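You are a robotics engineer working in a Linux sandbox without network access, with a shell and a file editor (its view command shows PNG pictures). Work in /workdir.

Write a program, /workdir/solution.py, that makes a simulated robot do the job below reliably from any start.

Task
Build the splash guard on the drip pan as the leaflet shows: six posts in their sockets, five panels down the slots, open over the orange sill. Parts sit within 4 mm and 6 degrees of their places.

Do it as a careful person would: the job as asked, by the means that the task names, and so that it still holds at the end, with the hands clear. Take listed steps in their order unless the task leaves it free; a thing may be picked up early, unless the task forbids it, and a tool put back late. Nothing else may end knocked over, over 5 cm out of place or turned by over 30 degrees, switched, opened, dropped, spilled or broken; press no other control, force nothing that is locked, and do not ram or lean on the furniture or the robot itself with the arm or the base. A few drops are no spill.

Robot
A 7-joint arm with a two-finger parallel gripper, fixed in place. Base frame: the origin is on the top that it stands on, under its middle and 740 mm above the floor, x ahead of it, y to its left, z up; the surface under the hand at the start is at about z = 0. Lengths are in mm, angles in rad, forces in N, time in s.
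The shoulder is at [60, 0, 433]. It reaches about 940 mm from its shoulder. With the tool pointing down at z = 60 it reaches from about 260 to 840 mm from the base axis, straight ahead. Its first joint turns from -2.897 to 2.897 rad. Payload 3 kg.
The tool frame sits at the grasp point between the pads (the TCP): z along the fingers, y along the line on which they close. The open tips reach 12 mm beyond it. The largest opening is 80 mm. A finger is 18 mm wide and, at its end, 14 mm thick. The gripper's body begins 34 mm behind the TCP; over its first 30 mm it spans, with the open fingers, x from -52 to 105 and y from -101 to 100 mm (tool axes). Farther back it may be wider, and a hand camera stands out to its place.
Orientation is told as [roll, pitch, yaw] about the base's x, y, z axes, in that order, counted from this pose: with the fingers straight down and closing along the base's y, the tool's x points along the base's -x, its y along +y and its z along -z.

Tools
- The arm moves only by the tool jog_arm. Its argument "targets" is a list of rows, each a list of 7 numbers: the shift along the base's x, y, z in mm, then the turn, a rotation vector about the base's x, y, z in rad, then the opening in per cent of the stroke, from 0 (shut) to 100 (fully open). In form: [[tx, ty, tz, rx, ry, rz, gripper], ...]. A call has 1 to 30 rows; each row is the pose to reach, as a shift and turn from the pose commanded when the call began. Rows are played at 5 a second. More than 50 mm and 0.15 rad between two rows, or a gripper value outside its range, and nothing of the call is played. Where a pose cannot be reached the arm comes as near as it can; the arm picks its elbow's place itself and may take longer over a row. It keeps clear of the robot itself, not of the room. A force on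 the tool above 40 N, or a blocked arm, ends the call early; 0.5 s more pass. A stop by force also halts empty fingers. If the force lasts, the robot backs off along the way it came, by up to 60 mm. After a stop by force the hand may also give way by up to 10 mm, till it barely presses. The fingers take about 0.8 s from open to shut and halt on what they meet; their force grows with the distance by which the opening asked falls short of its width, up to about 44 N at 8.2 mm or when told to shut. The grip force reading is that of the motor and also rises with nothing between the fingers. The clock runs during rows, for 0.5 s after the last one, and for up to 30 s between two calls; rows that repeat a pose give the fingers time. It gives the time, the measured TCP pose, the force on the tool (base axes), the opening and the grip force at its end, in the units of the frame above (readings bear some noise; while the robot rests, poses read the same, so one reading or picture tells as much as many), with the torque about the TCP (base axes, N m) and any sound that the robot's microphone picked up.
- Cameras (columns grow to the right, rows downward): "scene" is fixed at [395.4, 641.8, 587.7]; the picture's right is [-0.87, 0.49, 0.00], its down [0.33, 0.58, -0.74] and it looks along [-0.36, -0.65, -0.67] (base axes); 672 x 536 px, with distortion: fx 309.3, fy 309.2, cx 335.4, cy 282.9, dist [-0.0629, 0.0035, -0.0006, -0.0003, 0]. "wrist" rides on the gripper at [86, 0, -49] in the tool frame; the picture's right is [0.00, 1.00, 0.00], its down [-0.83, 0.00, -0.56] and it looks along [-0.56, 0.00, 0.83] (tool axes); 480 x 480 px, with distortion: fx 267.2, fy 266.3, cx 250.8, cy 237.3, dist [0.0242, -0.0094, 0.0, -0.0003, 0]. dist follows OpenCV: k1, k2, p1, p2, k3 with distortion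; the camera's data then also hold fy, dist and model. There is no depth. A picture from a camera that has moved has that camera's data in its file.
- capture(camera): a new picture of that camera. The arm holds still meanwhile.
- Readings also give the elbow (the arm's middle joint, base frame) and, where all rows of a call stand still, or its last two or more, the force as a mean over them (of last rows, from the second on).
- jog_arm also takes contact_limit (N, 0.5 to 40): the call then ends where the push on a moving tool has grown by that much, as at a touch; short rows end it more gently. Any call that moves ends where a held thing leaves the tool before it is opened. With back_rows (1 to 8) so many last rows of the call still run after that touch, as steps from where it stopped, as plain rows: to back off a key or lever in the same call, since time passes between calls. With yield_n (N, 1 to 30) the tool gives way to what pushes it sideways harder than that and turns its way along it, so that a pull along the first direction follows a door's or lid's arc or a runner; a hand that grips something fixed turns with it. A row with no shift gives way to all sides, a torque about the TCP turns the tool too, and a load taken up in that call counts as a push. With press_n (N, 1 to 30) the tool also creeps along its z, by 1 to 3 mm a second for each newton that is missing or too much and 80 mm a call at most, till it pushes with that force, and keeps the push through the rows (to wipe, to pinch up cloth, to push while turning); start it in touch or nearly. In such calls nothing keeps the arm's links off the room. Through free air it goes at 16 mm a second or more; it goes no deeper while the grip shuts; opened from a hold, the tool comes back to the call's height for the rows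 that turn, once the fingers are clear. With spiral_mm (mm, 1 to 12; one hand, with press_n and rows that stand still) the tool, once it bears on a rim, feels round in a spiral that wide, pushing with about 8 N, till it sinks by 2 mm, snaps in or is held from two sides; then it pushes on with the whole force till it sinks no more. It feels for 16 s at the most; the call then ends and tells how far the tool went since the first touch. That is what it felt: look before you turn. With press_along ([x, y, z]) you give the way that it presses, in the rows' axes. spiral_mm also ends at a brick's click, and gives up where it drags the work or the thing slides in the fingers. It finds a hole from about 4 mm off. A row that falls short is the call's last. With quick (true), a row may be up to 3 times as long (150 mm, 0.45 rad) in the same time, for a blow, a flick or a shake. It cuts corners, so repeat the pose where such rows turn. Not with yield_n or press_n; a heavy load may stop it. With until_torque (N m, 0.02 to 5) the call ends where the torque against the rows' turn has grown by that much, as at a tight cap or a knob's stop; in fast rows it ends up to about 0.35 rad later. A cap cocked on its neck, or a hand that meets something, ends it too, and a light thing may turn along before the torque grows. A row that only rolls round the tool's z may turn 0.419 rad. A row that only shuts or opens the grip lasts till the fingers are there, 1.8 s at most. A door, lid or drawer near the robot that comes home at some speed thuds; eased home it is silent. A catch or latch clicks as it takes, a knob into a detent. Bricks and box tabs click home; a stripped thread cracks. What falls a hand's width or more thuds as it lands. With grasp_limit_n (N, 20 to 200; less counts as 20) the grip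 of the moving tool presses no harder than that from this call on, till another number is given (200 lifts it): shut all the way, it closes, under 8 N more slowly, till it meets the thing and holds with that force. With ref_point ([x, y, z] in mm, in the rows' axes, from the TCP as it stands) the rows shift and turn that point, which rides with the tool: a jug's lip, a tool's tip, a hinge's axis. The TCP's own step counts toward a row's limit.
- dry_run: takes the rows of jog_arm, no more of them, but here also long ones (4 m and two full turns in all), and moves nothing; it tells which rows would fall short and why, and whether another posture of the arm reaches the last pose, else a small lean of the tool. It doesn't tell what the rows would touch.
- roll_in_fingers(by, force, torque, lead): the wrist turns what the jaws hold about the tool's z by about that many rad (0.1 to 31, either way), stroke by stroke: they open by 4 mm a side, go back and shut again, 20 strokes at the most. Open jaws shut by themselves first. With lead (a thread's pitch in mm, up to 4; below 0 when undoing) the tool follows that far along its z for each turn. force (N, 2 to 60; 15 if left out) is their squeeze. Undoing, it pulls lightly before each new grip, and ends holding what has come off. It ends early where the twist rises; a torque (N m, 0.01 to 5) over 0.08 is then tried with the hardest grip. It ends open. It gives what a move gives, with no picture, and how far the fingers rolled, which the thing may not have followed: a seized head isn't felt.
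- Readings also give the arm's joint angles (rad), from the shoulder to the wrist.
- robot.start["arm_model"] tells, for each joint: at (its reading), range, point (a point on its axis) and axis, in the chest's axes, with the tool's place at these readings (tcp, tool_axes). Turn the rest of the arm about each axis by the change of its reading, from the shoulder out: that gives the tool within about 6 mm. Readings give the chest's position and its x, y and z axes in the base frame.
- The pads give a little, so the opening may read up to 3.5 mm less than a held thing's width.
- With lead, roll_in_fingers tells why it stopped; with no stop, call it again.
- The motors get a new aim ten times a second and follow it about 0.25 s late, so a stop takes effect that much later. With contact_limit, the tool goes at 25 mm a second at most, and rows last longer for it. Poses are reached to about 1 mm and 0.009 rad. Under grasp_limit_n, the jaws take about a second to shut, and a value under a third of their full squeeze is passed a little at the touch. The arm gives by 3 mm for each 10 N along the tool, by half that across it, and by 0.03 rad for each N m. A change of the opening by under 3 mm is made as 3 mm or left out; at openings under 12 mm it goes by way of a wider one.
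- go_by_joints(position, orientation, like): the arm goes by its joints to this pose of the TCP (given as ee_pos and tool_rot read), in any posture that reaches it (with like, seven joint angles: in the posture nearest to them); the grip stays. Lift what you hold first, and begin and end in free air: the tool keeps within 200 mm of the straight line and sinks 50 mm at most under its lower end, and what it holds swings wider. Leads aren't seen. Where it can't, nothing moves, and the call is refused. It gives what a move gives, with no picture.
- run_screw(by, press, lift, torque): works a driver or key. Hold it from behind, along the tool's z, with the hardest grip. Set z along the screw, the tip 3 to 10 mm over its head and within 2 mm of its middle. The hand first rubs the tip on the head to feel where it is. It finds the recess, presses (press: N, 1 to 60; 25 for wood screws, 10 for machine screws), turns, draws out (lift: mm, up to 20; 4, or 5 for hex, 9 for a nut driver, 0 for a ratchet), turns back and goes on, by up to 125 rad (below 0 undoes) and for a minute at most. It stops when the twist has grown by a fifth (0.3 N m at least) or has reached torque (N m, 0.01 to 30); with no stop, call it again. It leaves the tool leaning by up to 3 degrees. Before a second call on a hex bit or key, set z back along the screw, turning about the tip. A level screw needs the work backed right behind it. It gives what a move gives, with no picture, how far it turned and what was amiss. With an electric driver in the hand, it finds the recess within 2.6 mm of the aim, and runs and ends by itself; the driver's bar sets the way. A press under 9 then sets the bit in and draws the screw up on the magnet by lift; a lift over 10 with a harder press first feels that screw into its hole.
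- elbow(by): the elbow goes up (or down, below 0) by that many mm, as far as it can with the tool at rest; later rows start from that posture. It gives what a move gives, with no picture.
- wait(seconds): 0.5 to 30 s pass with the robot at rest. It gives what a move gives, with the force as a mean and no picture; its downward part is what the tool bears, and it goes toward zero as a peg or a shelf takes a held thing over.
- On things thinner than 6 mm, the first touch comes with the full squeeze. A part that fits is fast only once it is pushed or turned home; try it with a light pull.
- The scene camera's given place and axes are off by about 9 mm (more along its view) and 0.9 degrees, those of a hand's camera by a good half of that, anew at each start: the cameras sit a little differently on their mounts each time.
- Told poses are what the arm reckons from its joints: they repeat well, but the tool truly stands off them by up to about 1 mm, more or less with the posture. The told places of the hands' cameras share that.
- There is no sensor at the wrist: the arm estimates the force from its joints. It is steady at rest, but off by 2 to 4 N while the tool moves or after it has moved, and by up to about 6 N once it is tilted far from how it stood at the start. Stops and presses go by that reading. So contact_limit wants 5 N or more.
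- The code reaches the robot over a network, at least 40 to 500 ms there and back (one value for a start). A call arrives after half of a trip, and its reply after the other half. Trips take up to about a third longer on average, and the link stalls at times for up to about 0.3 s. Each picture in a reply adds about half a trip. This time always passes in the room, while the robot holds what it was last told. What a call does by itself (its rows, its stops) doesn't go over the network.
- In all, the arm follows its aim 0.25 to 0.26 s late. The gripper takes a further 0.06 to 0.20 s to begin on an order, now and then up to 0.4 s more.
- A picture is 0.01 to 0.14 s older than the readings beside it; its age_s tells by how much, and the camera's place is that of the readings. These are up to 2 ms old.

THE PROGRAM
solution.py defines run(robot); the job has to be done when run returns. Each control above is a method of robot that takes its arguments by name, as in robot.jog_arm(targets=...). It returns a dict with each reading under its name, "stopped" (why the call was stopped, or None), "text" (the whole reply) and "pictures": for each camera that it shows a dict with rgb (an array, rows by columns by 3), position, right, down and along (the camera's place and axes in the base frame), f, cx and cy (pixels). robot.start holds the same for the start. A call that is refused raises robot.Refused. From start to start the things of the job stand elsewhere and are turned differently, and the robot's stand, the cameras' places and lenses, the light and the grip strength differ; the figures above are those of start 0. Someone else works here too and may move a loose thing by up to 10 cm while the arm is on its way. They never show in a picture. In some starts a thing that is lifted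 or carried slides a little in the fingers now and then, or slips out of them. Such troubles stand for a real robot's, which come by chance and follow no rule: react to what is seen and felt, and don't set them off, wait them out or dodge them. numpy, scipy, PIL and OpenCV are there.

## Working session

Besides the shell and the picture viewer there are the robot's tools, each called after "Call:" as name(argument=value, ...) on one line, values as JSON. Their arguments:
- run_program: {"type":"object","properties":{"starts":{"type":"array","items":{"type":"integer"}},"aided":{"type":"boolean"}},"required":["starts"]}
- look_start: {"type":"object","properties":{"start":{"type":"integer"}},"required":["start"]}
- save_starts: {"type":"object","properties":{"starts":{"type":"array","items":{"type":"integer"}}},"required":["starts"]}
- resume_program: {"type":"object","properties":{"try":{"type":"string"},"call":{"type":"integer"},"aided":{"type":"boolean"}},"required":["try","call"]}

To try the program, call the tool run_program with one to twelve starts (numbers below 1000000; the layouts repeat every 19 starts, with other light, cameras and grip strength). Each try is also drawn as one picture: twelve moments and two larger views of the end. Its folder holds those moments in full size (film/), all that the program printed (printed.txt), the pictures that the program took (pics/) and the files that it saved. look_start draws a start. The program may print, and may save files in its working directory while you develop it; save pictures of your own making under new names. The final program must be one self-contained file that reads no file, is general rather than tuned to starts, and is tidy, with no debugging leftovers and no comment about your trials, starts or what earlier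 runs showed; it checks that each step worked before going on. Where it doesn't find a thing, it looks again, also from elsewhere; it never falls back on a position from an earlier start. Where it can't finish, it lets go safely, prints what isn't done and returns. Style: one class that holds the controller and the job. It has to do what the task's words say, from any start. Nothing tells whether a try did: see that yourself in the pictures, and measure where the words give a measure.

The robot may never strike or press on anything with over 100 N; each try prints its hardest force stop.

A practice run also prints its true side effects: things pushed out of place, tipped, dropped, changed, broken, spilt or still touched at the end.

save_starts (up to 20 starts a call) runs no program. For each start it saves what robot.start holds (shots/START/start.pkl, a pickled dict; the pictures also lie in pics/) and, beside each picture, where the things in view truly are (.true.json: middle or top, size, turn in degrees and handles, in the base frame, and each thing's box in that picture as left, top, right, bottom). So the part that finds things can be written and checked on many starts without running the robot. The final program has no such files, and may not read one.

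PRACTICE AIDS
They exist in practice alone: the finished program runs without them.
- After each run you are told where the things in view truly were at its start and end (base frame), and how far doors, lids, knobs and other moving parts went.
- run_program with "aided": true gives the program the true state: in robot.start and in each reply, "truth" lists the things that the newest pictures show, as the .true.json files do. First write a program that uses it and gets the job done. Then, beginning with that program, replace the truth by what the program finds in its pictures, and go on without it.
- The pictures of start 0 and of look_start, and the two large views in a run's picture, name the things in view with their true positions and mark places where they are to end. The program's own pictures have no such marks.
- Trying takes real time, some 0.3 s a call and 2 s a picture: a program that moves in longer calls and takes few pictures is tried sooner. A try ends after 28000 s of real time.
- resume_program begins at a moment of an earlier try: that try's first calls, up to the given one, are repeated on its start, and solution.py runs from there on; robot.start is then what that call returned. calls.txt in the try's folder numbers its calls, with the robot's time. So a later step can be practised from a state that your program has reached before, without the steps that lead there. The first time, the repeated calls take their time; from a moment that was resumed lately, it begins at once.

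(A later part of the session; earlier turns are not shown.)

```bash
cd /workdir; cat src/30_motion.py src/40_job.py
```

```text
# ---------------------------------------------------------------- the controller and the job

class Setback(Exception):
    """A step did not work; the job may look again and retry it."""


class OutOfReach(Setback):
    """The arm has no way to where a step needs it."""


class GuardBuilder:
    """Drives the arm and builds the guard."""

    CLEAR_Z = 128.0     # nothing on the board stands higher

    def __init__(self, robot):
        self.robot = robot
        self.chain = arm_chain(robot.start)
        self.note(robot.start)
        self.aim = self.tool
        self.opening = min(self.width, STROKE)
        self.mount = inverse(self.tool) @ camera_frame(robot.start["pictures"]["wrist"])
        self.mount_error = np.zeros(6)
        self.board = None
        self.board_doubt = 30.0
        self.pan = None
        self.calibrated = False
        self.posts, self.panels = post_kind(), panel_kind()
        self.pinched = pinched_kind(self.panels)
        self.held = None
        self.lost_at = None
        self.misses = []
        self.random = np.random.default_rng(0)

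    # ------------------------------------------------------------ moving

    def note(self, reply):
        self.tool = pose(reply["ee_pos"], Rotation.from_euler("xyz", reply["tool_rot"]).as_matrix() @ DOWNWARD)
        self.joints = np.array(reply["joint angles"], float)
        self.force = np.array(reply["wrist_force"], float)
        self.width = reply["gripper_width"]
        self.stopped = reply["stopped"]

    def rows_to(self, targets, step):
        """Poses that lead from the present aim through the targets in straight lines."""
        poses, start = [], self.aim
        for target in targets:
            shift, spin = target[:3, 3] - start[:3, 3], turn_vector(target[:3, :3] @ start[:3, :3].T)
            count = max(1, math.ceil(max(np.linalg.norm(shift) / step, np.linalg.norm(spin) / 0.12)))
            poses += [pose(start[:3, 3] + share * shift, turn(share * spin) @ start[:3, :3])
                      for share in np.arange(1, count + 1) / count]
            start = target
        return poses

    def as_rows(self, poses):
        return [np.r_[frame[:3, 3] - self.aim[:3, 3], turn_vector(frame[:3, :3] @ self.aim[:3, :3].T),
                      100 * self.opening / STROKE].tolist() for frame in poses]

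    def jog(self, *targets, step=35.0, **options):
        """Straight moves; tells whether they ran to their end."""
        poses = self.rows_to(targets, step)
        for first in range(0, len(poses), 30):
            batch = poses[first:first + 30]
            self.note(self.robot.jog_arm(targets=self.as_rows(batch), **options))
            distance, angle = gap(self.tool, batch[-1])
            if self.stopped or distance > (7 if options else 4) or angle > 0.04:
                self.aim = self.tool
                return False
            self.aim = batch[-1]
        return True

    def glide(self, *targets, **options):
        """Straight moves through free air."""
        if not self.jog(*targets, targets[-1], targets[-1], **options):
            raise Setback(self.stopped or "the hand falls short of its aim")

    def can_jog(self, *targets):
        return not self.robot.dry_run(targets=self.as_rows(targets)).get("would fall short")

    def set_opening(self, opening):
        self.opening = opening
        self.note(self.robot.jog_arm(targets=self.as_rows([self.aim] * 2)))

    def arm_clearance(self, places, axes):
        """Distance of the arm from the workplace; till the board is found, the wall may stand in any direction."""
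        centres, radii = arm_spheres(places, axes)
        if self.board is None:
            reach = np.linalg.norm((centres - self.chain.points[0])[..., :2], axis=-1)
            local = np.stack([0 * reach, reach - 270, centres[..., 2]], -1)
            return (np.minimum(box_distance(local, WORKPLACE[:2]), centres[..., 2] - self.CLEAR_Z) - radii).min(1)
        local = apply(inverse(self.board), centres) + (0, self.board_doubt, 0)
        guard = apply(inverse(self.board), self.pan[:3, 3]) + GUARD_BOX
        stores = [kind.store for kind in (self.posts, self.panels) if kind.stock != [] and self.empty_seats(kind)]
        return (box_distance(local, np.vstack([WORKPLACE, [guard] + stores])) - radii).min(1)

    def own_clearance(self, tools, places, axes):
        """How far the hand and the wrist keep from the distance that the robot demands from its own body."""
        hand = tools @ np.array([(0, 60, -70, 1), (0, -60, -70, 1), (0, 0, -70, 1), (*CAMERA_AT, 1), (0, 0, 0, 1)]).T
        offsets = hand[:, :3] - self.chain.points[0, :, None]
        column = np.linalg.norm(offsets[:, :2], axis=1) - (141, 141, 141, 120, 120) - 6 * (hand[:, 2] < 160)
        shoulder = np.linalg.norm(offsets, axis=1) - (210, 210, 210, 190, 260)
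        wrist = np.linalg.norm(places[:, 4] + 60 * axes[:, 5] - places[:, 0] - 65 * axes[:, 1], axis=1) - 168
        low = np.abs(tools[:, :3] @ np.array([(0, 85, -45, 1), (0, -85, -45, 1), (95, 0, -40, 1)]).T)
        stand = (low - np.array([[150], [192], [118]])).max(1)
        return np.minimum.reduce([column.min(1), shoulder.min(1), wrist, 4 * stand.min(1)])

    def rate_paths(self, paths, extra):
        """For straight paths that end in free air: the costs of a spread of postures for each, and their joints there."""
        extra = np.broadcast_to(extra, len(paths))
        open_paths = np.isfinite(extra) | (np.arange(len(paths)) == 0)
        costs, joints = self.rate_postures(np.array(paths)[open_paths])
        rows = np.cumsum(open_paths) - 1
        return costs[rows] + extra[:, None], joints[rows]

    def rate_postures(self, paths):
        seeds = np.array([np.vstack([seed_joints(self.chain, path[0]), self.joints]) for path in paths])
        joints, cost = seeds.reshape(-1, 7), 0.0
        for k in range(paths.shape[1]):
            previous = joints
            joints, miss = solve_joints(self.chain, np.repeat(paths[:, k], seeds.shape[1], 0), joints, 5 if k else 22)
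            tools, places, axes = forward(self.chain, joints)
            room, own_room = self.arm_clearance(places, axes), self.own_clearance(tools, places, axes)
            margin = np.minimum(joints - self.chain.low, self.chain.high - joints).min(1)
            here = (np.maximum(60 - room, 0) / 20) ** 2 + (np.maximum(0.3 - margin, 0) / 0.12) ** 2
            here += (np.maximum(1.0 - joints[:, 3], 0) / 0.2) ** 2
            here += (np.maximum(620 - places[:, 3, 2], 0) / 150) ** 2 + np.abs(joints[:, 4]) / 2
            here += (np.maximum(22 - own_room, 0) / 10) ** 2
            if k:
                here += (np.abs(joints - previous).max(1) / 0.35) ** 2
            bad = (miss > 1.5) | (room < 15) | (margin < 0.03) | (own_room < 0)
            cost = np.maximum(cost, np.where(bad, np.inf, here))
        cost = cost + 0.35 * np.abs(joints - self.joints).max(1) + 0.1 * np.abs(joints - self.joints).sum(1)
        return cost.reshape(seeds.shape[:2]), joints.reshape(seeds.shape)

    def swing_faults(self, starts, ends):
        """For moves by the joints: by how many mm each comes too near to something (0 if it is clear)."""
        shares = np.linspace(0, 1, 15)[:, None, None]
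        tools, places, axes = forward(self.chain, (starts + shares * (ends - starts)).reshape(-1, 7))
        hull = np.vstack([[(x, y, z) for x in (-32, 32) for y in (-102, 102) for z in (-34, -110)],
                          [(105, 0, -34), (0, 54, 12), (0, -54, 12)]]
                         + ([apply(self.held.frame, self.held.kind.corners)] if self.held else []))
        points = np.einsum("nij,kj->nki", tools[:, :3, :3], hull) + tools[:, None, :3, 3]
        rooms = [self.arm_clearance(places, axes) - 15, self.own_clearance(tools, places, axes),
                 points[..., 2].min(1) - self.CLEAR_Z]
        if self.board is not None:
            local = apply(inverse(self.board), points)
            beside = np.maximum(np.abs(local[..., 0]) - LEAFLET[-1, 0], local[..., 2] - LEAFLET[-1, 2])
            ahead = 0.88 * (np.interp(local[..., 2], LEAFLET[[0, -1], 2], LEAFLET[[0, -1], 1]) - local[..., 1])
            rooms.append(np.maximum(beside, ahead).min(1) - 15)
        rooms = np.stack(rooms).reshape(len(rooms), len(shares), -1)
        places = tools[:, :3, 3].reshape(len(shares), -1, 3)
        sag = np.minimum(places[0, :, 2], places[-1, :, 2]) - places[..., 2].min(0) - 35
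        stray = np.linalg.norm(places - places[0] - shares * (places[-1] - places[0]), axis=2).max(0) - 160
        allowed = np.minimum(np.minimum(rooms[:, 0], rooms[:, -1]), 0)
        faults = np.maximum.reduce([(allowed - rooms.min(1)).max(0) - 2, sag, stray, np.zeros_like(sag)])
        return faults, rooms[:, -1].min(0)

    def halfway_postures(self, start, end, count):
        """Postures scattered between two others, most with the hand on a raised arc round the column."""
        shares, wildness = self.random.uniform(0.25, 0.75, (count, 1)), np.linspace(0.05, 1, count)[:, None]
        seeds = start + shares * (end - start) + wildness * self.random.normal(0, (0.6, 0.4, 0.6, 0.4, 0.6, 0.4, 0.3), (count, 7))
        first, last = forward(self.chain, np.array([start, end]))[0]
        column = self.chain.points[0] * (1, 1, 0)
        polar = [(math.atan2(y, x), math.hypot(x, y), z) for x, y, z in (first[:3, 3] - column, last[:3, 3] - column)]
        scatter = wildness * self.random.uniform((-0.3, -130, -20), (0.3, 130, 160), (count, 3))
        bearing, radius, height = ((1 - shares) * polar[0] + shares * polar[1] + scatter).T
        targets = forward(self.chain, seeds)[0]
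        pointing = (1 - shares) * first[:3, 2] + shares * last[:3, 2]
        targets[:, :3, :3] = turn(turn_between(targets[:, :3, 2], pointing)) @ targets[:, :3, :3]
        targets[:, :3, 3] = column + radius[:, None] * heading(bearing) + height[:, None] * UP
        postures = solve_joints(self.chain, targets, seeds, 6)[0]
        postures[::4] = seeds[::4]
        return np.clip(postures, self.chain.low + (0.15, 0.4, 0.15, 0.5, 0.15, 0.1, 0.1),
                       self.chain.high - (0.15, 0.4, 0.15, 0.1, 0.15, 1.3, 0.1))

    def route(self, start, end, depth=3):
        """Postures that lead clear of everything from one posture to another, or None."""
        if self.swing_faults(start[None], end[None])[0][0] == 0:
            return [end]
        if depth == 0:
            return None
        vias = self.halfway_postures(start, end, 300)
        lean = 1 + forward(self.chain, vias)[0][:, 2, 2]
        first, room = self.swing_faults(np.broadcast_to(start, vias.shape), vias)
        second, _ = self.swing_faults(vias, np.broadcast_to(end, vias.shape))
        length = np.linalg.norm(vias - start, axis=1) + np.linalg.norm(vias - end, axis=1) + 3 * lean
        cost = np.where(room > 8, length + (first + second) / 10 + 3 * (first + second > 0), np.inf)
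        for k in np.argsort(cost)[:2]:
            outward = np.isfinite(cost[k]) and self.route(start, vias[k], depth - 1)
            onward = outward and self.route(vias[k], end, depth - 1)
            if onward:
                return outward + onward
        return None

    def tool_at(self, joints):
        return forward(self.chain, joints[None])[0][0]

    def swing(self, target, joints, splits=3):
        """One move by the joints, made in halves if it is long or refused; tells whether it got to that posture."""
        if np.abs(joints - self.joints)[:6].max() < 1.3:
            angles = Rotation.from_matrix(target[:3, :3] @ DOWNWARD).as_euler("xyz")
            try:
                self.note(self.robot.go_by_joints(position=target[:3, 3].tolist(), orientation=angles.tolist(),
                                                  like=joints.tolist()))
            except self.robot.Refused:
                splits -= 1
            else:
                self.aim = self.tool if self.stopped else target
                if self.stopped:
                    raise Setback(self.stopped)
                return np.abs(joints - self.joints).max() < 0.35
        halfway = (self.joints + joints) / 2
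        return splits > 0 and self.swing(self.tool_at(halfway), halfway, splits) and self.swing(target, joints, splits)

    def travel(self, target, joints):
        """Goes through free air to the target, in the posture given; tells whether it got there."""
        for _ in range(3):
            postures = self.route(self.joints, joints)
            if postures and all(self.swing(self.tool_at(via), via) for via in postures[:-1]):
                return self.swing(target, joints)
        return False

    def path_costs(self, paths, extra):
        """What each path costs in its best posture, with its extra cost."""
        return self.rate_paths(paths, extra)[0].min(1)

    def travel_to_best(self, paths, extra=0.0):
        """Goes to the free end of the cheapest path and tells which one that is."""
        costs, joints = self.rate_paths(paths, extra)
        for _ in range(10):
            k, seed = np.unravel_index(costs.argmin(), costs.shape)
            if not np.isfinite(costs[k, seed]):
                break
            if self.travel(paths[k][-1], joints[k, seed]) and (len(paths[k]) == 1 or self.can_jog(*paths[k][-2::-1])):
                return k
            costs[k] += np.where(np.abs(joints[k] - joints[k, seed]).max(1) < 0.6, np.inf, 2.0)
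        raise OutOfReach("no posture of the arm gets there")

    def seat(self, kind, number):
        return self.pan @ kind.seats[number]

    def empty_seats(self, kind):
        return [number for number in range(len(kind.seats)) if number not in kind.placed]

    def standing_parts(self, kind):
        return (kind.stock or []) + [self.seat(kind, number) for number in kind.placed]

    def obstacles(self, without=None):
        """Points on everything tall that the hand has to keep clear of, but for the part that stands at without."""
        parts = [apply(frame, kind.points) for kind in (self.posts, self.panels) for frame in self.standing_parts(kind)
                 if without is None or np.linalg.norm((frame - without)[:2, 3]) > 10]
        return np.vstack([apply(self.board, LEAFLET)] + parts)

    def ground_under(self, points):
        """The height of the bench, the board or the pan under each point."""
        local = apply(inverse(self.board), points)[..., None, :2]
        over = ((local > GROUND[:, 0, :2]) & (local < GROUND[:, 1, :2])).all(-1)
        apothem = (apply(inverse(self.pan), points) @ heading((np.arange(6) + 0.5) * np.pi / 3).T).max(-1)
        pan = np.select([apothem < PAN_INSIDE, apothem < PAN_OUTSIDE], [PAN_FLOOR_Z, RIM_Z], 0.0)
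        return np.maximum((over * GROUND[:, 1, 2]).max(-1), pan)

    def ground_room(self, frame, points):
        """How far these points of the frame keep above the ground."""
        points = apply(frame, points)
        return (points[:, 2] - self.ground_under(points)).min()

    def crowding(self, tools, without=None, opening=28.0):
        """A cost for how near the hand comes to things in each of these poses."""
        points, boxes = self.obstacles(without), np.vstack([HAND_BOXES, [finger_box(opening)]])
        room = np.array([min(box_distance(apply(inverse(tool), points), boxes).min(), self.ground_room(tool, HAND_POINTS))
                         for tool in tools])
        return np.where(room < 3, np.inf, (np.maximum(18 - room, 0) / 8) ** 2)

    def rise(self, kind, part, tool):
        """How far the hand has to lift the part to be above everything on the board."""
        return self.CLEAR_Z + 8 - np.vstack([apply(tool, HAND_POINTS), apply(part, kind.corners)])[:, 2].min()

    def lift_path(self, kind, part, grasp):
        """Poses from a grip that draw the part out and lift it into free air, away from the robot's column if that is near."""
        tool = part @ grasp
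        free = shifted(tool, 30 * (part[:3, 2] if part[2, 2] > 0.6 else UP))
        offset = (tool[:3, 3] - self.chain.points[0]) * (1, 1, 0)
        away = offset * max(300 / np.linalg.norm(offset) - 1, 0)
        rise = self.rise(kind, part, tool) - (free[2, 3] - tool[2, 3])
        return [tool, free] + [shifted(free, share * (away + UP * rise)) for share in (0.4, 0.7, 1.0)]

    def seat_path(self, kind, seat, held):
        """Poses from the seat up: to just over its mouth, to where the camera sees it, into free air; and a cost.

        Where the hand has no room at the seat itself, the path begins as much higher as the part may drop.
        """
        tool = seat @ inverse(held)
        costs = self.crowding([shifted(tool, UP * drop) for drop in kind.drops], seat) + np.sqrt(kind.drops)
        outward = seat[:3, 1] * np.sign(seat[:3, 1] @ (seat[:3, 3] - self.chain.points[0]))
        aside = kind.step_aside * outward - kind.step_back * tool[:3, 2] * (1, 1, 0)
        return [shifted(tool, UP * kind.drops[costs.argmin()]), shifted(tool, UP * (kind.entry + 7)),
                shifted(tool, aside + UP * kind.hover),
                shifted(tool, aside + UP * max(118, self.rise(kind, seat, tool)))], costs.min()

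    # ------------------------------------------------------------ looking

    def look(self):
        view = make_view(self.robot.capture(camera="wrist")["pictures"]["wrist"], self.mount, self.mount_error)
        self.tool = view.tool
        return view

    def look_at_scene(self):
        return make_view(self.robot.capture(camera="scene")["pictures"]["scene"])

    def look_from(self, eye, yaws, tilt=0.0):
        """A picture with the hand camera at eye(yaw), for whichever of the yaws suits the arm best."""
        tools = [hand_pose((0, 0, 0), yaw, tilt) for yaw in yaws]
        tools = [shifted(tool, eye(yaw) - tool[:3, :3] @ CAMERA_AT) for tool, yaw in zip(tools, yaws)]
        self.travel_to_best([[tool] for tool in tools], 0.0 if self.board is None else self.crowding(tools))
        return self.look()

    def views_of(self, point, height, lead, yaws=np.arange(12) * np.pi / 6):
        """Up to three pictures of the point from that much higher and that much short of it, from different sides."""
        for _ in range(3):
            try:
                view = self.look_from(lambda yaw: point + height * UP - lead * heading(yaw), yaws)
            except OutOfReach:
                return
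            yield view
            yaws = yaws[heading(yaws) @ view.tool[:3, 0] > -0.6]
            if not len(yaws):
                return

    def find_board(self):
        """The board's rough frame from the posts in its holder, and where to expect the pan on it."""
        views = [make_view(self.robot.start["pictures"][camera]) for camera in ("scene", "wrist")]
        bearings = [-1.1, 0.4, -0.4]
        while True:
            holder, share = search_holder(views, (450, -50), 550)
            if share > 0.55:
                break
            if not bearings:
                raise Setback("the kit is not to be seen")
            views = [self.look_from(lambda yaw: self.chain.points[0] * (1, 1, 0) + 230 * heading(yaw) + 320 * UP,
                                    [bearings.pop()]), self.look_at_scene()]
        if holder[:3, 3] @ holder[:3, 1] < 0:
            holder = holder @ upright((0, 0, 0), np.pi)
        self.board = holder @ pose(-HOLDER_AT)
        self.pan = self.board @ pose(PAN_AT)

    def calibrate(self):
        """Finds how the hand camera sits on its mount, by rolling the wrist over the pan."""
        middle = self.pan[:3, 3] * (1, 1, 0)
        bearing = math.atan2(*(middle - self.chain.points[0])[1::-1])
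        if self.width < STROKE - 1:
            self.set_opening(STROKE)
        self.travel_to_best([[hand_pose(middle + 250 * UP, bearing + turned)] for turned in (-0.8, -0.4, 0.0)])
        views = [self.look()]
        for roll in np.linspace(self.joints[6], max(self.joints[6] - 3.6, self.chain.low[6] + 0.1), 4)[1:]:
            joints = np.r_[self.joints[:6], roll]
            self.travel(self.tool_at(joints), joints)
            views.append(self.look())
        pans = [pan for pan in (search_pan(view, middle, 320, 8) for view in views) if pan is not None]
        fitted = fit_mount(views, pans[-1] if pans else self.pan)
        if fitted is None:
            raise Setback("the views of the pan do not agree")
        self.mount_error, pan = fitted
        self.pan = upright(np.r_[pan[:2, 3], RIM_Z], yaw_of(pan))
        self.calibrated = True

    def sight_corners(self, view, half):
        """Where the view shows the pan's corners, each by its empty socket or by the top of its post."""
        corners = {}
        for number, socket in enumerate(SOCKETS):
            if number in self.posts.placed:
                frame = locate_post(view, self.seat(self.posts, number), half)
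            else:
                frame = locate_disc(view, self.pan @ socket, half)
            if frame is not None:
                corners[number] = np.r_[frame[:2, 3], RIM_Z]
        return corners

    def track_pan(self, view, seat):
        """Brings the pan's frame up to date, trusting most the corners next to the seat."""
        corners = self.sight_corners(view, 8)
        places = apply(self.pan, SOCKET_PLACES)
        distances = np.linalg.norm((places - seat[:3, 3])[:, :2], axis=1)
        if not any(distances[number] < SOCKET_CIRCLE * 0.6 for number in corners):
            raise Setback("the pan is not where it was")
        weights = [math.exp(-distance / 50) if number in corners else 1e-4 for number, distance in enumerate(distances)]
        self.pan = align(SOCKET_PLACES, np.array([corners.get(number, place) for number, place in enumerate(places)]), weights)

    def find_pan(self):
        """Finds the pan anew, wherever it has been moved, and returns a picture of all of it."""
        for _ in range(3):
            for view in self.views_of(self.pan[:3, 3], 340, 130):
                pan = search_pan(view, self.pan[:3, 3], 300, 6, with_posts=True)
                if pan is not None:
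                    moved_by, self.pan = gap(pan, self.pan)[0], pan
                    if moved_by < 80:
                        return view
                    break
            else:
                pan = search_pan(self.look_at_scene(), self.pan[:3, 3], 400, 10)
                self.pan = self.pan if pan is None else pan
        raise Setback("the pan is not to be seen")

    def survey_holder(self):
        """The posts that stand in the holder, nearest first."""
        centre = apply(self.board, HOLDER_AT + UP * HOLDER_TOP_Z)
        for view in self.views_of(centre, 220, 90):
            tops = [fit_post_top(view, top) for top, _ in spot_post_tops(view, centre, 150, 10)]
            sockets = apply(self.pan, SOCKET_PLACES)
            tops = [top for top, share in tops
                    if share > 0.5 and np.linalg.norm((sockets - top[:3, 3])[:, :2], axis=1).min() > 25]
            if len(tops) == len(HOLDER_GRID):
                seen, holes = np.array([top[:3, 3] * (1, 1, 0) for top in tops]), np.c_[HOLDER_GRID, np.zeros(6)] + HOLDER_AT
                expected = apply(self.board, holes)
                expected += seen.mean(0) - expected.mean(0)
                self.board = align(holes[np.linalg.norm(expected - seen[:, None], axis=2).argmin(1)], seen)
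                self.board_doubt = 0.0
            if tops:
                return sorted(tops, key=self.reach_to)
        return []

    def survey_rack(self):
        """The panels that stand in the rack, farthest first."""
        rack = self.board @ pose(RACK_AT + UP * RACK_TOP_Z)
        for view in self.views_of(rack[:3, 3], 230, 110, yaw_of(rack) + np.array([-1, 1]) * np.pi / 2):
            tops = [fit_panel_top(view, top) for top, mark in spot_panel_tops(view, rack, 40, 140, 7) if mark > 0.5]
            tops = [top for top, share in tops if share > 0.8]
            if tops:
                return sorted(tops, key=self.reach_to, reverse=True)
        return []

    def reach_to(self, frame):
        return np.linalg.norm((frame[:3, 3] - self.chain.points[0])[:2])
```

```bash
cd /workdir; cat src/42_handling.py src/44_recovery.py src/48_work.py
```

```text
    # ------------------------------------------------------------ handling a part

    def misses_at(self, frame):
        """How often a grip has failed at about this place."""
        return sum(np.linalg.norm(place - frame[:3, 3]) < 20 for place in self.misses)

    def grip(self, kind, part, tool=None):
        """Shuts the fingers on the part, which they meet as the tool would in that pose."""
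        self.set_opening(0)
        self.held = Record(kind=kind, frame=inverse(self.tool if tool is None else tool) @ part)
        self.held.home = self.tool @ self.held.frame
        self.check_grip()
        self.misses.pop()

    def check_grip(self):
        if abs(self.width - self.held.kind.thickness) > 2:
            raise Setback(f"the {self.held.kind.name} is not in the fingers")

    def fetch(self, kind, part, seat):
        """Takes a part from the stock, with a grip that also suits the seat."""
        self.misses.append(part[:3, 3])
        paths, costs = zip(*(self.seat_path(kind, seat, inverse(grasp)) for grasp in kind.grasps))
        seating = self.path_costs(paths, costs).reshape(-1, len(kind.turns)).min(1).repeat(len(kind.turns))
        paths = [self.lift_path(kind, part, grasp) for grasp in kind.grasps]
        choice = self.travel_to_best(paths, seating + kind.grasp_costs + self.crowding([path[0] for path in paths], part))
        self.opening = kind.opening
        self.glide(paths[choice][2 if kind is self.posts else -1])
        seen = kind.locate(self.look(), part, 8) if part[2, 2] > 0.999 else part
        if seen is None or (kind is self.panels and gap(seen, part)[1] > 0.05):
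            raise Setback(f"the {kind.name} does not stand as it seemed to")
        path = self.lift_path(kind, seen, kind.grasps[choice])
        self.glide(path[1])
        self.glide(path[0], step=5, contact_limit=12)
        self.grip(kind, seen)
        kind.stock = [other for other in kind.stock if other is not part]
        self.glide(path[1], path[-1])
        self.sight_held(self.look())

    def sight_held(self, view):
        """Finds how the part sits in the fingers now, and tells by what angle it has turned there."""
        self.check_grip()
        before = self.held.frame
        frame, mark = fit_held(view, self.held.kind, before)
        if mark > 0.3:
            self.held.frame = frame
        return gap(before, self.held.frame)[1]

    def lower(self, height, limit=8):
        """Lowers the tool to that height, or till something stops it; tells how far above the height it ends."""
        for _ in range(3):
            before = self.tool[2, 3]
            self.jog(shifted(self.aim, UP * (height - self.aim[2, 3])), step=4, contact_limit=limit)
            if self.tool[2, 3] < height + 5 or self.tool[2, 3] > before - 1.5:
                break
        return self.tool[2, 3] - height

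    def let_go(self):
        """Opens the fingers. A pinched panel fills their whole stroke, so they are peeled off it, the lower one first."""
        kind, self.held = self.held.kind, None
        if kind is not self.pinched:
            return self.set_opening(kind.opening - 4)
        self.set_opening(STROKE)
        side = 1 if self.aim[2, 1] > 0 else -1
        pivot = pose((0, side * STROKE / 2, FINGER_TIP))
        peeled = [self.aim @ pivot @ pose(rotation=turn([side * angle, 0, 0])) @ inverse(pivot) for angle in (0.08, 0.16, 0.24)]
        clear = shifted(peeled[-1], 5 * side * self.aim[:3, 1])
        self.glide(*peeled, clear, shifted(clear, -25 * self.aim[:3, 2]), step=10)

    def set_down(self, frames):
        """Puts the held part down at whichever of these frames suits the arm best."""
        kind = self.held.kind
        paths = [self.lift_path(kind, frame, inverse(self.held.frame)) for frame in frames]
        path = paths[self.travel_to_best(paths, self.crowding([path[0] for path in paths]))]
        self.glide(path[1])
        if self.lower(path[0][2, 3] - 2 * OVERSHOOT, 6) > 12:
            raise Setback(f"the {kind.name} does not come to rest")
        self.lost_at = (self.tool @ self.held.frame)[:3, 3]
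        self.let_go()
        self.glide(shifted(self.aim, path[1][:3, 3] - path[0][:3, 3]), shifted(self.aim, path[-1][:3, 3] - path[0][:3, 3]))

    def put_back(self):
        """Returns the held part to where it was taken from."""
        kind = self.held.kind
        self.set_down([self.held.home @ turned for turned in kind.turns])
        kind.stock = None

    def insert(self, kind, number, turned, dither):
        """Sights the seat and lowers the held part into it. Tells how proud it stands, or None if it stays out."""
        for _ in range(3):
            self.glide(self.seat_path(kind, self.seat(kind, number) @ turned, self.held.frame)[0][2])
            view = self.look()
            swivel = self.sight_held(view)
            if kind is not self.pinched:
                self.track_pan(view, self.seat(kind, number))
            if swivel < 0.04:
                break
        seat = self.seat(kind, number) @ pose((*dither, 0)) @ turned
        (bottom, mouth, _, _), _ = self.seat_path(kind, seat, self.held.frame)
        self.glide(shifted(mouth, UP * 8), mouth)
        short = self.lower(bottom[2, 3] - OVERSHOOT) - OVERSHOOT
        self.check_grip()
        if short < 9:
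            return self.tool[2, 3] - (seat @ inverse(self.held.frame))[2, 3]
        self.glide(shifted(mouth, UP * 8), step=15)
        return None

    def install(self, number):
        """Puts the held part into that seat and makes sure that it sits there."""
        kind = self.held.kind
        plans = [self.seat_path(kind, self.seat(kind, number) @ turned, self.held.frame) for turned in kind.turns]
        turned = kind.turns[self.travel_to_best(*zip(*plans))]
        for dither in kind.dithers:
            proud = self.insert(kind, number, turned, dither)
            if proud is not None:
                break
        else:
            raise Setback(f"the {kind.name} does not enter its seat")
        (_, mouth, hover, top), _ = self.seat_path(kind, self.seat(kind, number) @ turned, self.held.frame)
        kind.placed.add(number)
        self.let_go()
        if proud > SEATED:
            self.glide(shifted(self.aim, UP * (top[2, 3] - self.aim[2, 3])))
            self.press_home(kind, number)
        else:
            self.glide(shifted(self.aim, UP * max(32, mouth[2, 3] - self.aim[2, 3])), hover)
        if not self.is_seated(kind, number, self.look()):
            raise Setback(f"the {kind.name} is not seen in its seat")

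    def is_seated(self, kind, number, view):
        """Whether the part shows in its seat in this view or, failing that, from close by."""
        seat = self.seat(kind, number)
        if kind.locate(view, seat, 5) is not None:
            return True
        return any(kind.locate(close, seat, 6) is not None for close in self.views_of_seat(seat))

    def views_of_seat(self, seat):
        return self.views_of(seat[:3, 3], 190, 70, yaw_of(seat) + np.array([2, -2, 1, -1, 3, -3]) * np.pi / 4)

    def press_home(self, kind, number):
        """Pushes a part that stands proud down with the shut fingers, and feels that it is home."""
        seat = self.seat(kind, number)
        self.set_opening(0)
        for offset in kind.press_at:
            tools = [hand_pose(apply(seat, (offset, 0, FINGER_TIP + 9 * abs(tilt))), yaw_of(seat) + quarter * np.pi / 2, tilt)
                     for tilt in (0.0, 0.4) for quarter in range(4)]
            paths = [[shifted(tool, UP * height) for height in (0, 40, 85, 110)] for tool in tools]
            path = paths[self.travel_to_best(paths, np.repeat((0, 8), 4) + self.crowding([path[1] for path in paths]))]
            self.glide(path[2])
            proud = self.lower(path[0][2, 3] - OVERSHOOT, 14) - OVERSHOOT
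            self.glide(path[-1])
            if proud < SEATED + 1:
                return
        kind.placed.remove(number)
        self.lost_at = seat[:3, 3]
        raise Setback(f"the {kind.name} does not go home")

    # ------------------------------------------------------------ recovering a part that has fallen

    def find_fallen(self, kind):
        """The lying frame of a part that is neither in the stock nor in a seat."""
        taken = np.array([(frame @ kind.lying)[:3, 3] for frame in self.standing_parts(kind)] + [-1000 * UP])

        def is_free(frames):
            places = frames[:, :3, 3]
            local = apply(inverse(self.board), places)
            lowest = places[:, 2] - np.abs(frames[:, 2, :3]) @ kind.extent - kind.thickness / 2
            return ((np.linalg.norm((places[:, None] - taken) * (1, 1, 0.4), axis=2).min(1) > 26) & (lowest > -6)
                    & (box_distance(local, WORKPLACE[3:4] + [(0, 20, 0), (0, 0, 200)]) > 0))

        store = apply(self.board, np.mean(kind.store, 0))
        around = [apply(self.board, (x, y, 0)) for y in (-150, 120) for x in (-480, -180, 180, 480)]
        for place in [store if self.lost_at is None else self.lost_at, store, self.pan[:3, 3]] + around:
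            yaws = (np.arange(12) + self.random.random()) * np.pi / 6
            views = list(self.views_of(np.r_[place[:2], 20], 300, 130, yaws))
            lying, mark = search_fallen(views, kind, place, 220, is_free, self.random) if len(views) > 1 else (None, 0.0)
            for turned in (0.0, np.pi / 12):
                if mark > 0.4:
                    close = list(self.views_of(lying[:3, 3], 210, 110, yaws + turned))
                    lying, mark = search_fallen(close + views[:3 - len(close)], kind, lying[:3, 3], 70, is_free, self.random)
                    if mark > 0.6:
                        return lying
        raise Setback(f"a {kind.name} is not to be found")

    def room_round(self, points):
        """How far the points keep from everything tall, as seen from above."""
        return np.linalg.norm((points[:, None] - self.obstacles())[..., :2], axis=2).min()

    def spare_spots(self, half_x, half_y):
        """Frames on the board beside the holder, turned every way, that have so much level and free ground round them."""
        spots = [self.board @ upright((x, y, BOARD_Z), yaw) for x, y in SPARE_SPOTS for yaw in np.arange(12) * np.pi / 6]
        areas = [plan_grid(spot, half_x, half_y, 10).reshape(-1, 3) for spot in spots]
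        return [spot for spot, area in zip(spots, areas) if (self.ground_under(area) == BOARD_Z).all() and self.room_round(area) > 25]

    def stand_up(self, lying):
        """Stands a lying post on its foot beside the holder. If it lies aslant or ill for that, it is laid there first."""
        kind, opening = self.posts, 36.0
        ground = self.ground_under(apply(lying, [(-30, 0, 0), (45, 0, 0)]))
        is_flat = abs(lying[2, 0]) < 0.07 and ground[0] == ground[1] and abs(lying[2, 3] - POST_RADIUS - ground[0]) < 5
        if is_flat:
            lying = upright(np.r_[lying[:2, 3], ground[0] + POST_RADIUS], yaw_of(lying))
        part = lying @ inverse(POST_LYING)
        styles = list(product((37, 20, 0, -20), [(np.pi, -0.31), (np.pi, -0.14), (0, 0.66), (np.pi, 0), (0, 0), (0, 0.35),
                                                 (0, -0.31), (np.pi, 0.35), (np.pi, 0.55)]))
        grasps = [POST_LYING @ hand_pose((offset, 0, 3 + 5 * abs(tilt)), yaw, tilt) for offset, (yaw, tilt) in styles]
        paths = [self.lift_path(kind, part, grasp) for grasp in grasps]
        costs = self.crowding([path[0] for path in paths], opening=opening) + [abs(offset - 20) / 40 for offset, _ in styles]
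        costs[[self.ground_room(path[0], finger_ends(opening)) < 0 for path in paths]] = np.inf
        standing = [spot @ pose(2 * POST_HALF * UP) for spot in self.spare_spots(20, 20)]
        onward = np.full(len(grasps), np.inf)
        for k in np.flatnonzero(np.isfinite(self.path_costs(paths, costs))):
            if is_flat and standing and grasps[k][2, 2] < 0.01 and np.isfinite(onward).sum() < 3:
                ends = [self.lift_path(kind, frame, grasps[k]) for frame in standing]
                onward[k] = self.path_costs(ends, self.crowding([end[0] for end in ends])).min()
        self.misses.append(lying[:3, 3])
        choice = self.travel_to_best(paths, costs + np.minimum(onward, 100))
        self.opening = opening
        self.glide(paths[choice][1])
        self.lower(paths[choice][0][2, 3])
        self.grip(kind, part)
        self.glide(paths[choice][1], paths[choice][-1])
        self.set_down(standing if np.isfinite(onward[choice]) else
                      [spot @ pose(POST_RADIUS * UP) @ inverse(POST_LYING) for spot in self.spare_spots(60, 25)])
        kind.stock = None

    def pinch_plans(self, lying):
        """Ways to pinch a lying panel: for each its poses, as a function of roll, push and depth, a path and a cost."""
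        part, plans = lying @ inverse(PANEL_LYING), []
        for half, yaw, tilt in product(HALVES, (0, np.pi), (0, 0.2, -0.2)):
            edge = lying @ half @ pose((0, -PANEL_HEIGHT / 2, PANEL_THICK / 2))
            hand = hand_pose((0, STROKE / 2, FINGER_END * math.cos(tilt) - 9 * abs(tilt)), yaw, tilt)

            def poses(roll, push, depth, edge=edge, hand=hand):
                return shifted(edge @ pose(-depth * UP, turn([roll, 0, 0])) @ hand, push * edge[:3, 1] * (1, 1, 0))

            start, end = poses(PINCH_ROLL, -6, 1), poses(0, 16, 3)
            room = min(self.ground_room(tool, finger_ends(STROKE)) for tool in (start, end))
            cost = self.crowding([start, end], opening=STROKE).max() + 10 * abs(tilt) + max(3 - room, 0) / 2
            path = self.lift_path(self.panels, part, inverse(part) @ start)
            plans.append((poses, [end] + path, cost if room > -2 else np.inf))
        ways, paths, costs = zip(*plans)
        return ways, paths, np.array(costs)

    def can_pinch(self, lying):
        return self.misses_at(lying) < 2 and self.path_costs(*self.pinch_plans(lying)[1:]).min() < 25

    def better_place(self, lying):
        """The shortest shift that slides a lying panel to where it rests flat and can be pinched."""
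        face = plan_grid(pose(), 60, 40, 10).reshape(-1, 3)
        points, ways = apply(lying, face), heading(yaw_of(self.board) + np.arange(16) * np.pi / 8)
        room = min(self.room_round(points[::2]) - 1, 15)
        for distance, way in product((30, 60, 90, 130, 180), ways):
            trail = np.vstack([points + share * distance * way for share in np.linspace(0.2, 1, 9)])
            if (self.ground_under(trail) > np.maximum(trail[:, 2] + 2, np.tile(self.ground_under(points), 9))).any():
                continue
            ground = self.ground_under(points + distance * way)
            borne = face[ground == ground.max()]
            flat = upright(np.r_[(lying[:3, 3] + distance * way)[:2], ground.max() + PANEL_THICK / 2], yaw_of(lying))
            if (borne @ ways.T).max(0).min() > 12 and self.room_round(trail[::2]) > room and self.can_pinch(flat):
                return distance * way
        raise OutOfReach("the fallen panel cannot be taken")

    def drag(self, lying, shift):
        """Slides a lying panel along under the shut fingertips."""
        part = lying @ inverse(PANEL_LYING)
        styles = list(product((0.0, 0.35, 0.7), np.arange(12) * np.pi / 6))
        tools = [hand_pose(lying[:3, 3] + UP * (FINGER_END + 2), yaw, tilt) for tilt, yaw in styles]
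        paths = [[shifted(tool, shift)] + self.lift_path(self.panels, part, inverse(part) @ tool) for tool in tools]
        costs = [self.crowding(path[:2], opening=0).max() + 6 * tilt for path, (tilt, _) in zip(paths, styles)]
        path = paths[self.travel_to_best(paths, costs)]
        self.opening = 0.0
        self.glide(path[2])
        self.lower(path[1][2, 3] - 12, 6)
        self.jog(shifted(self.aim, shift), step=8, press_n=6, press_along=[0, 0, -1])
        self.lost_at = self.tool[:3, 3]
        self.glide(shifted(self.aim, 30 * UP), shifted(path[-1], shift))

    def pinch(self, lying):
        """Takes a lying panel by its long edges: one finger pushes it on till the other drops past its far edge."""
        ways, paths, costs = self.pinch_plans(lying)
        choice = self.travel_to_best(paths, costs)
        poses = ways[choice]
        self.misses.append(lying[:3, 3])
        self.opening = STROKE
        self.glide(shifted(poses(PINCH_ROLL, -6, 0), 14 * UP))
        self.jog(poses(PINCH_ROLL, -6, 5), step=2, contact_limit=6)
        depth = (poses(PINCH_ROLL, -6, 0) - self.tool)[:3, 3] @ lying[:3, 2]
        if depth < -2:
            raise Setback("the finger does not get beside the panel")
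        levelling = [poses(PINCH_ROLL * (1 - share), 5 + 4 * share, depth + 1.7 * share) for share in np.linspace(0, 1, 8)]
        self.jog(poses(PINCH_ROLL, -6, depth), *levelling, step=3)
        self.jog(poses(0, 16, depth + 3.2), step=1)
        if self.force[2] > 18:
            raise Setback("the other finger does not get beside the panel")
        depth += 3.2 + np.clip(self.ground_room(self.aim, finger_ends(STROKE)) - 4, 0, 5)
        self.jog(poses(0, 16, depth), step=1, contact_limit=15)
        self.grip(self.pinched, lying @ inverse(PANEL_LYING), poses(0, 0, max(depth - 1.5, PANEL_THICK)))
        self.glide(shifted(self.aim, 30 * UP), paths[choice][-1])
        self.sight_held(self.look())

    def level_cost(self, number):
        """What it costs to bring a pinched panel into that seat, with the hand lying level beside the guard."""
        kind, held = self.pinched, inverse(PANEL_LYING @ hand_pose((0, 0, FINGER_TIP), 0.0))
        plans = [self.seat_path(kind, self.seat(kind, number) @ turned, held) for turned in kind.turns]
        return self.path_costs(*zip(*plans)).min() + max(350 - self.reach_to(self.seat(kind, number)), 0) / 20

    def reseat(self, lying):
        """Brings a lying panel into the empty seat that suits a level hand best."""
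        kind = self.pinched
        cost, number = min((self.level_cost(number), number) for number in self.empty_seats(kind))
        if not np.isfinite(cost):
            raise OutOfReach("no empty seat leaves room for a level hand")
        for view in self.views_of_seat(self.seat(kind, number)):
            self.track_pan(view, self.seat(kind, number))
            break
        self.pinch(lying)
        self.install(number)

    def recover(self, kind):
        """Finds a part that has fallen and takes the next step towards its seat."""
        kind.stock = []
        lying = self.find_fallen(kind)
        self.lost_at = lying[:3, 3]
        if kind is self.posts:
            self.stand_up(lying)
        elif lying[2, 2] < 0.75:
            part = max((lying @ half @ inverse(PANEL_LYING) for half in HALVES), key=lambda frame: frame[2, 3])
            kind.stock = [part]
            self.fetch(kind, part, self.seat(*self.next_seat()))
        elif self.can_pinch(lying):
            self.reseat(lying)
        else:
            self.drag(lying, self.better_place(lying))

    # ------------------------------------------------------------ the job

    def inspect(self):
        """Looks which seats are filled."""
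        view = self.find_pan()
        for kind in (self.posts, self.panels):
            kind.placed -= {number for number in kind.placed if not self.is_seated(kind, number, view)}

    def get_clear(self):
        """Raises the hand into free air from wherever it has stopped."""
        if self.held and abs(self.width - self.held.kind.thickness) > 2:
            self.held, self.lost_at = None, self.tool[:3, 3]
        if not self.held and self.width > 2:
            self.opening = min(max(self.width, 30), STROKE)
        self.jog(shifted(self.aim, UP * max(0, 215 - self.aim[2, 3])))

    def regain_footing(self):
        """After a setback: looks again at what may have changed."""
        self.get_clear()
        self.posts.stock = self.panels.stock = None
        if self.held and self.held.kind is self.pinched:
            self.put_back()
        if self.calibrated:
            self.inspect()

    def missing(self):
        return [(kind, number) for kind in (self.posts, self.panels) for number in self.empty_seats(kind)]

    def next_seat(self):
        """Posts come first, and seats near the wall. Seats that a fallen panel could be brought to are kept for last."""
        kind = self.posts if self.empty_seats(self.posts) else self.panels
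        return kind, max(self.empty_seats(kind), key=lambda number: (kind is self.panels and min(self.level_cost(number), 20),
                                                                     (inverse(self.board) @ self.seat(kind, number))[1, 3]))

    def take(self, kind, seat):
        """Gets a part into the fingers, or sees to one that has fallen if the stock has no more."""
        if not kind.stock:
            kind.stock = self.survey_holder() if kind is self.posts else self.survey_rack()
        part = min(kind.stock, key=self.misses_at, default=None)
        if part is None or self.misses_at(part) > 1:
            self.recover(kind)
        else:
            self.fetch(kind, part, seat)

    def step(self):
        """Does the next piece of the job; tells whether all of it is done."""
        if not self.calibrated:
            self.find_board()
            self.find_pan()
            self.calibrate()
        if not self.missing():
            self.inspect()
            return not self.missing()
        kind, number = self.next_seat()
        if self.held and self.held.kind is not kind:
            self.put_back()
        if not self.held:
            self.take(kind, self.seat(kind, number))
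        if self.held:
            try:
                self.install(number)
            except OutOfReach:
                self.put_back()
                raise
        return False

    def give_up(self):
        """Lets go safely and tells what is left to do."""
        try:
            self.get_clear()
            if self.held:
                self.put_back()
        except (Setback, self.robot.Refused) as setback:
            print(f"The hand could not be freed: {setback}.")
        left = [f"{kind.name} {number + 1}" for kind, number in self.missing()]
        print("Not done:", f"not in place: {', '.join(left)}." if left else "the last look over the guard.")

    def build(self):
        """Works step by step, as long as setbacks are followed by progress."""
        patience, fewest, is_upset = PATIENCE, len(self.missing()), False
        while patience:
            patience -= 1
            try:
                if is_upset:
                    self.regain_footing()
                    is_upset = False
                if self.step():
                    return print("The splash guard is built.")
            except (Setback, self.robot.Refused) as setback:
                print(f"Setback: {setback}.")
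                is_upset = True
            if len(self.missing()) < fewest:
                patience, fewest = PATIENCE, len(self.missing())
        self.give_up()


def run(robot):
    GuardBuilder(robot).build()
```

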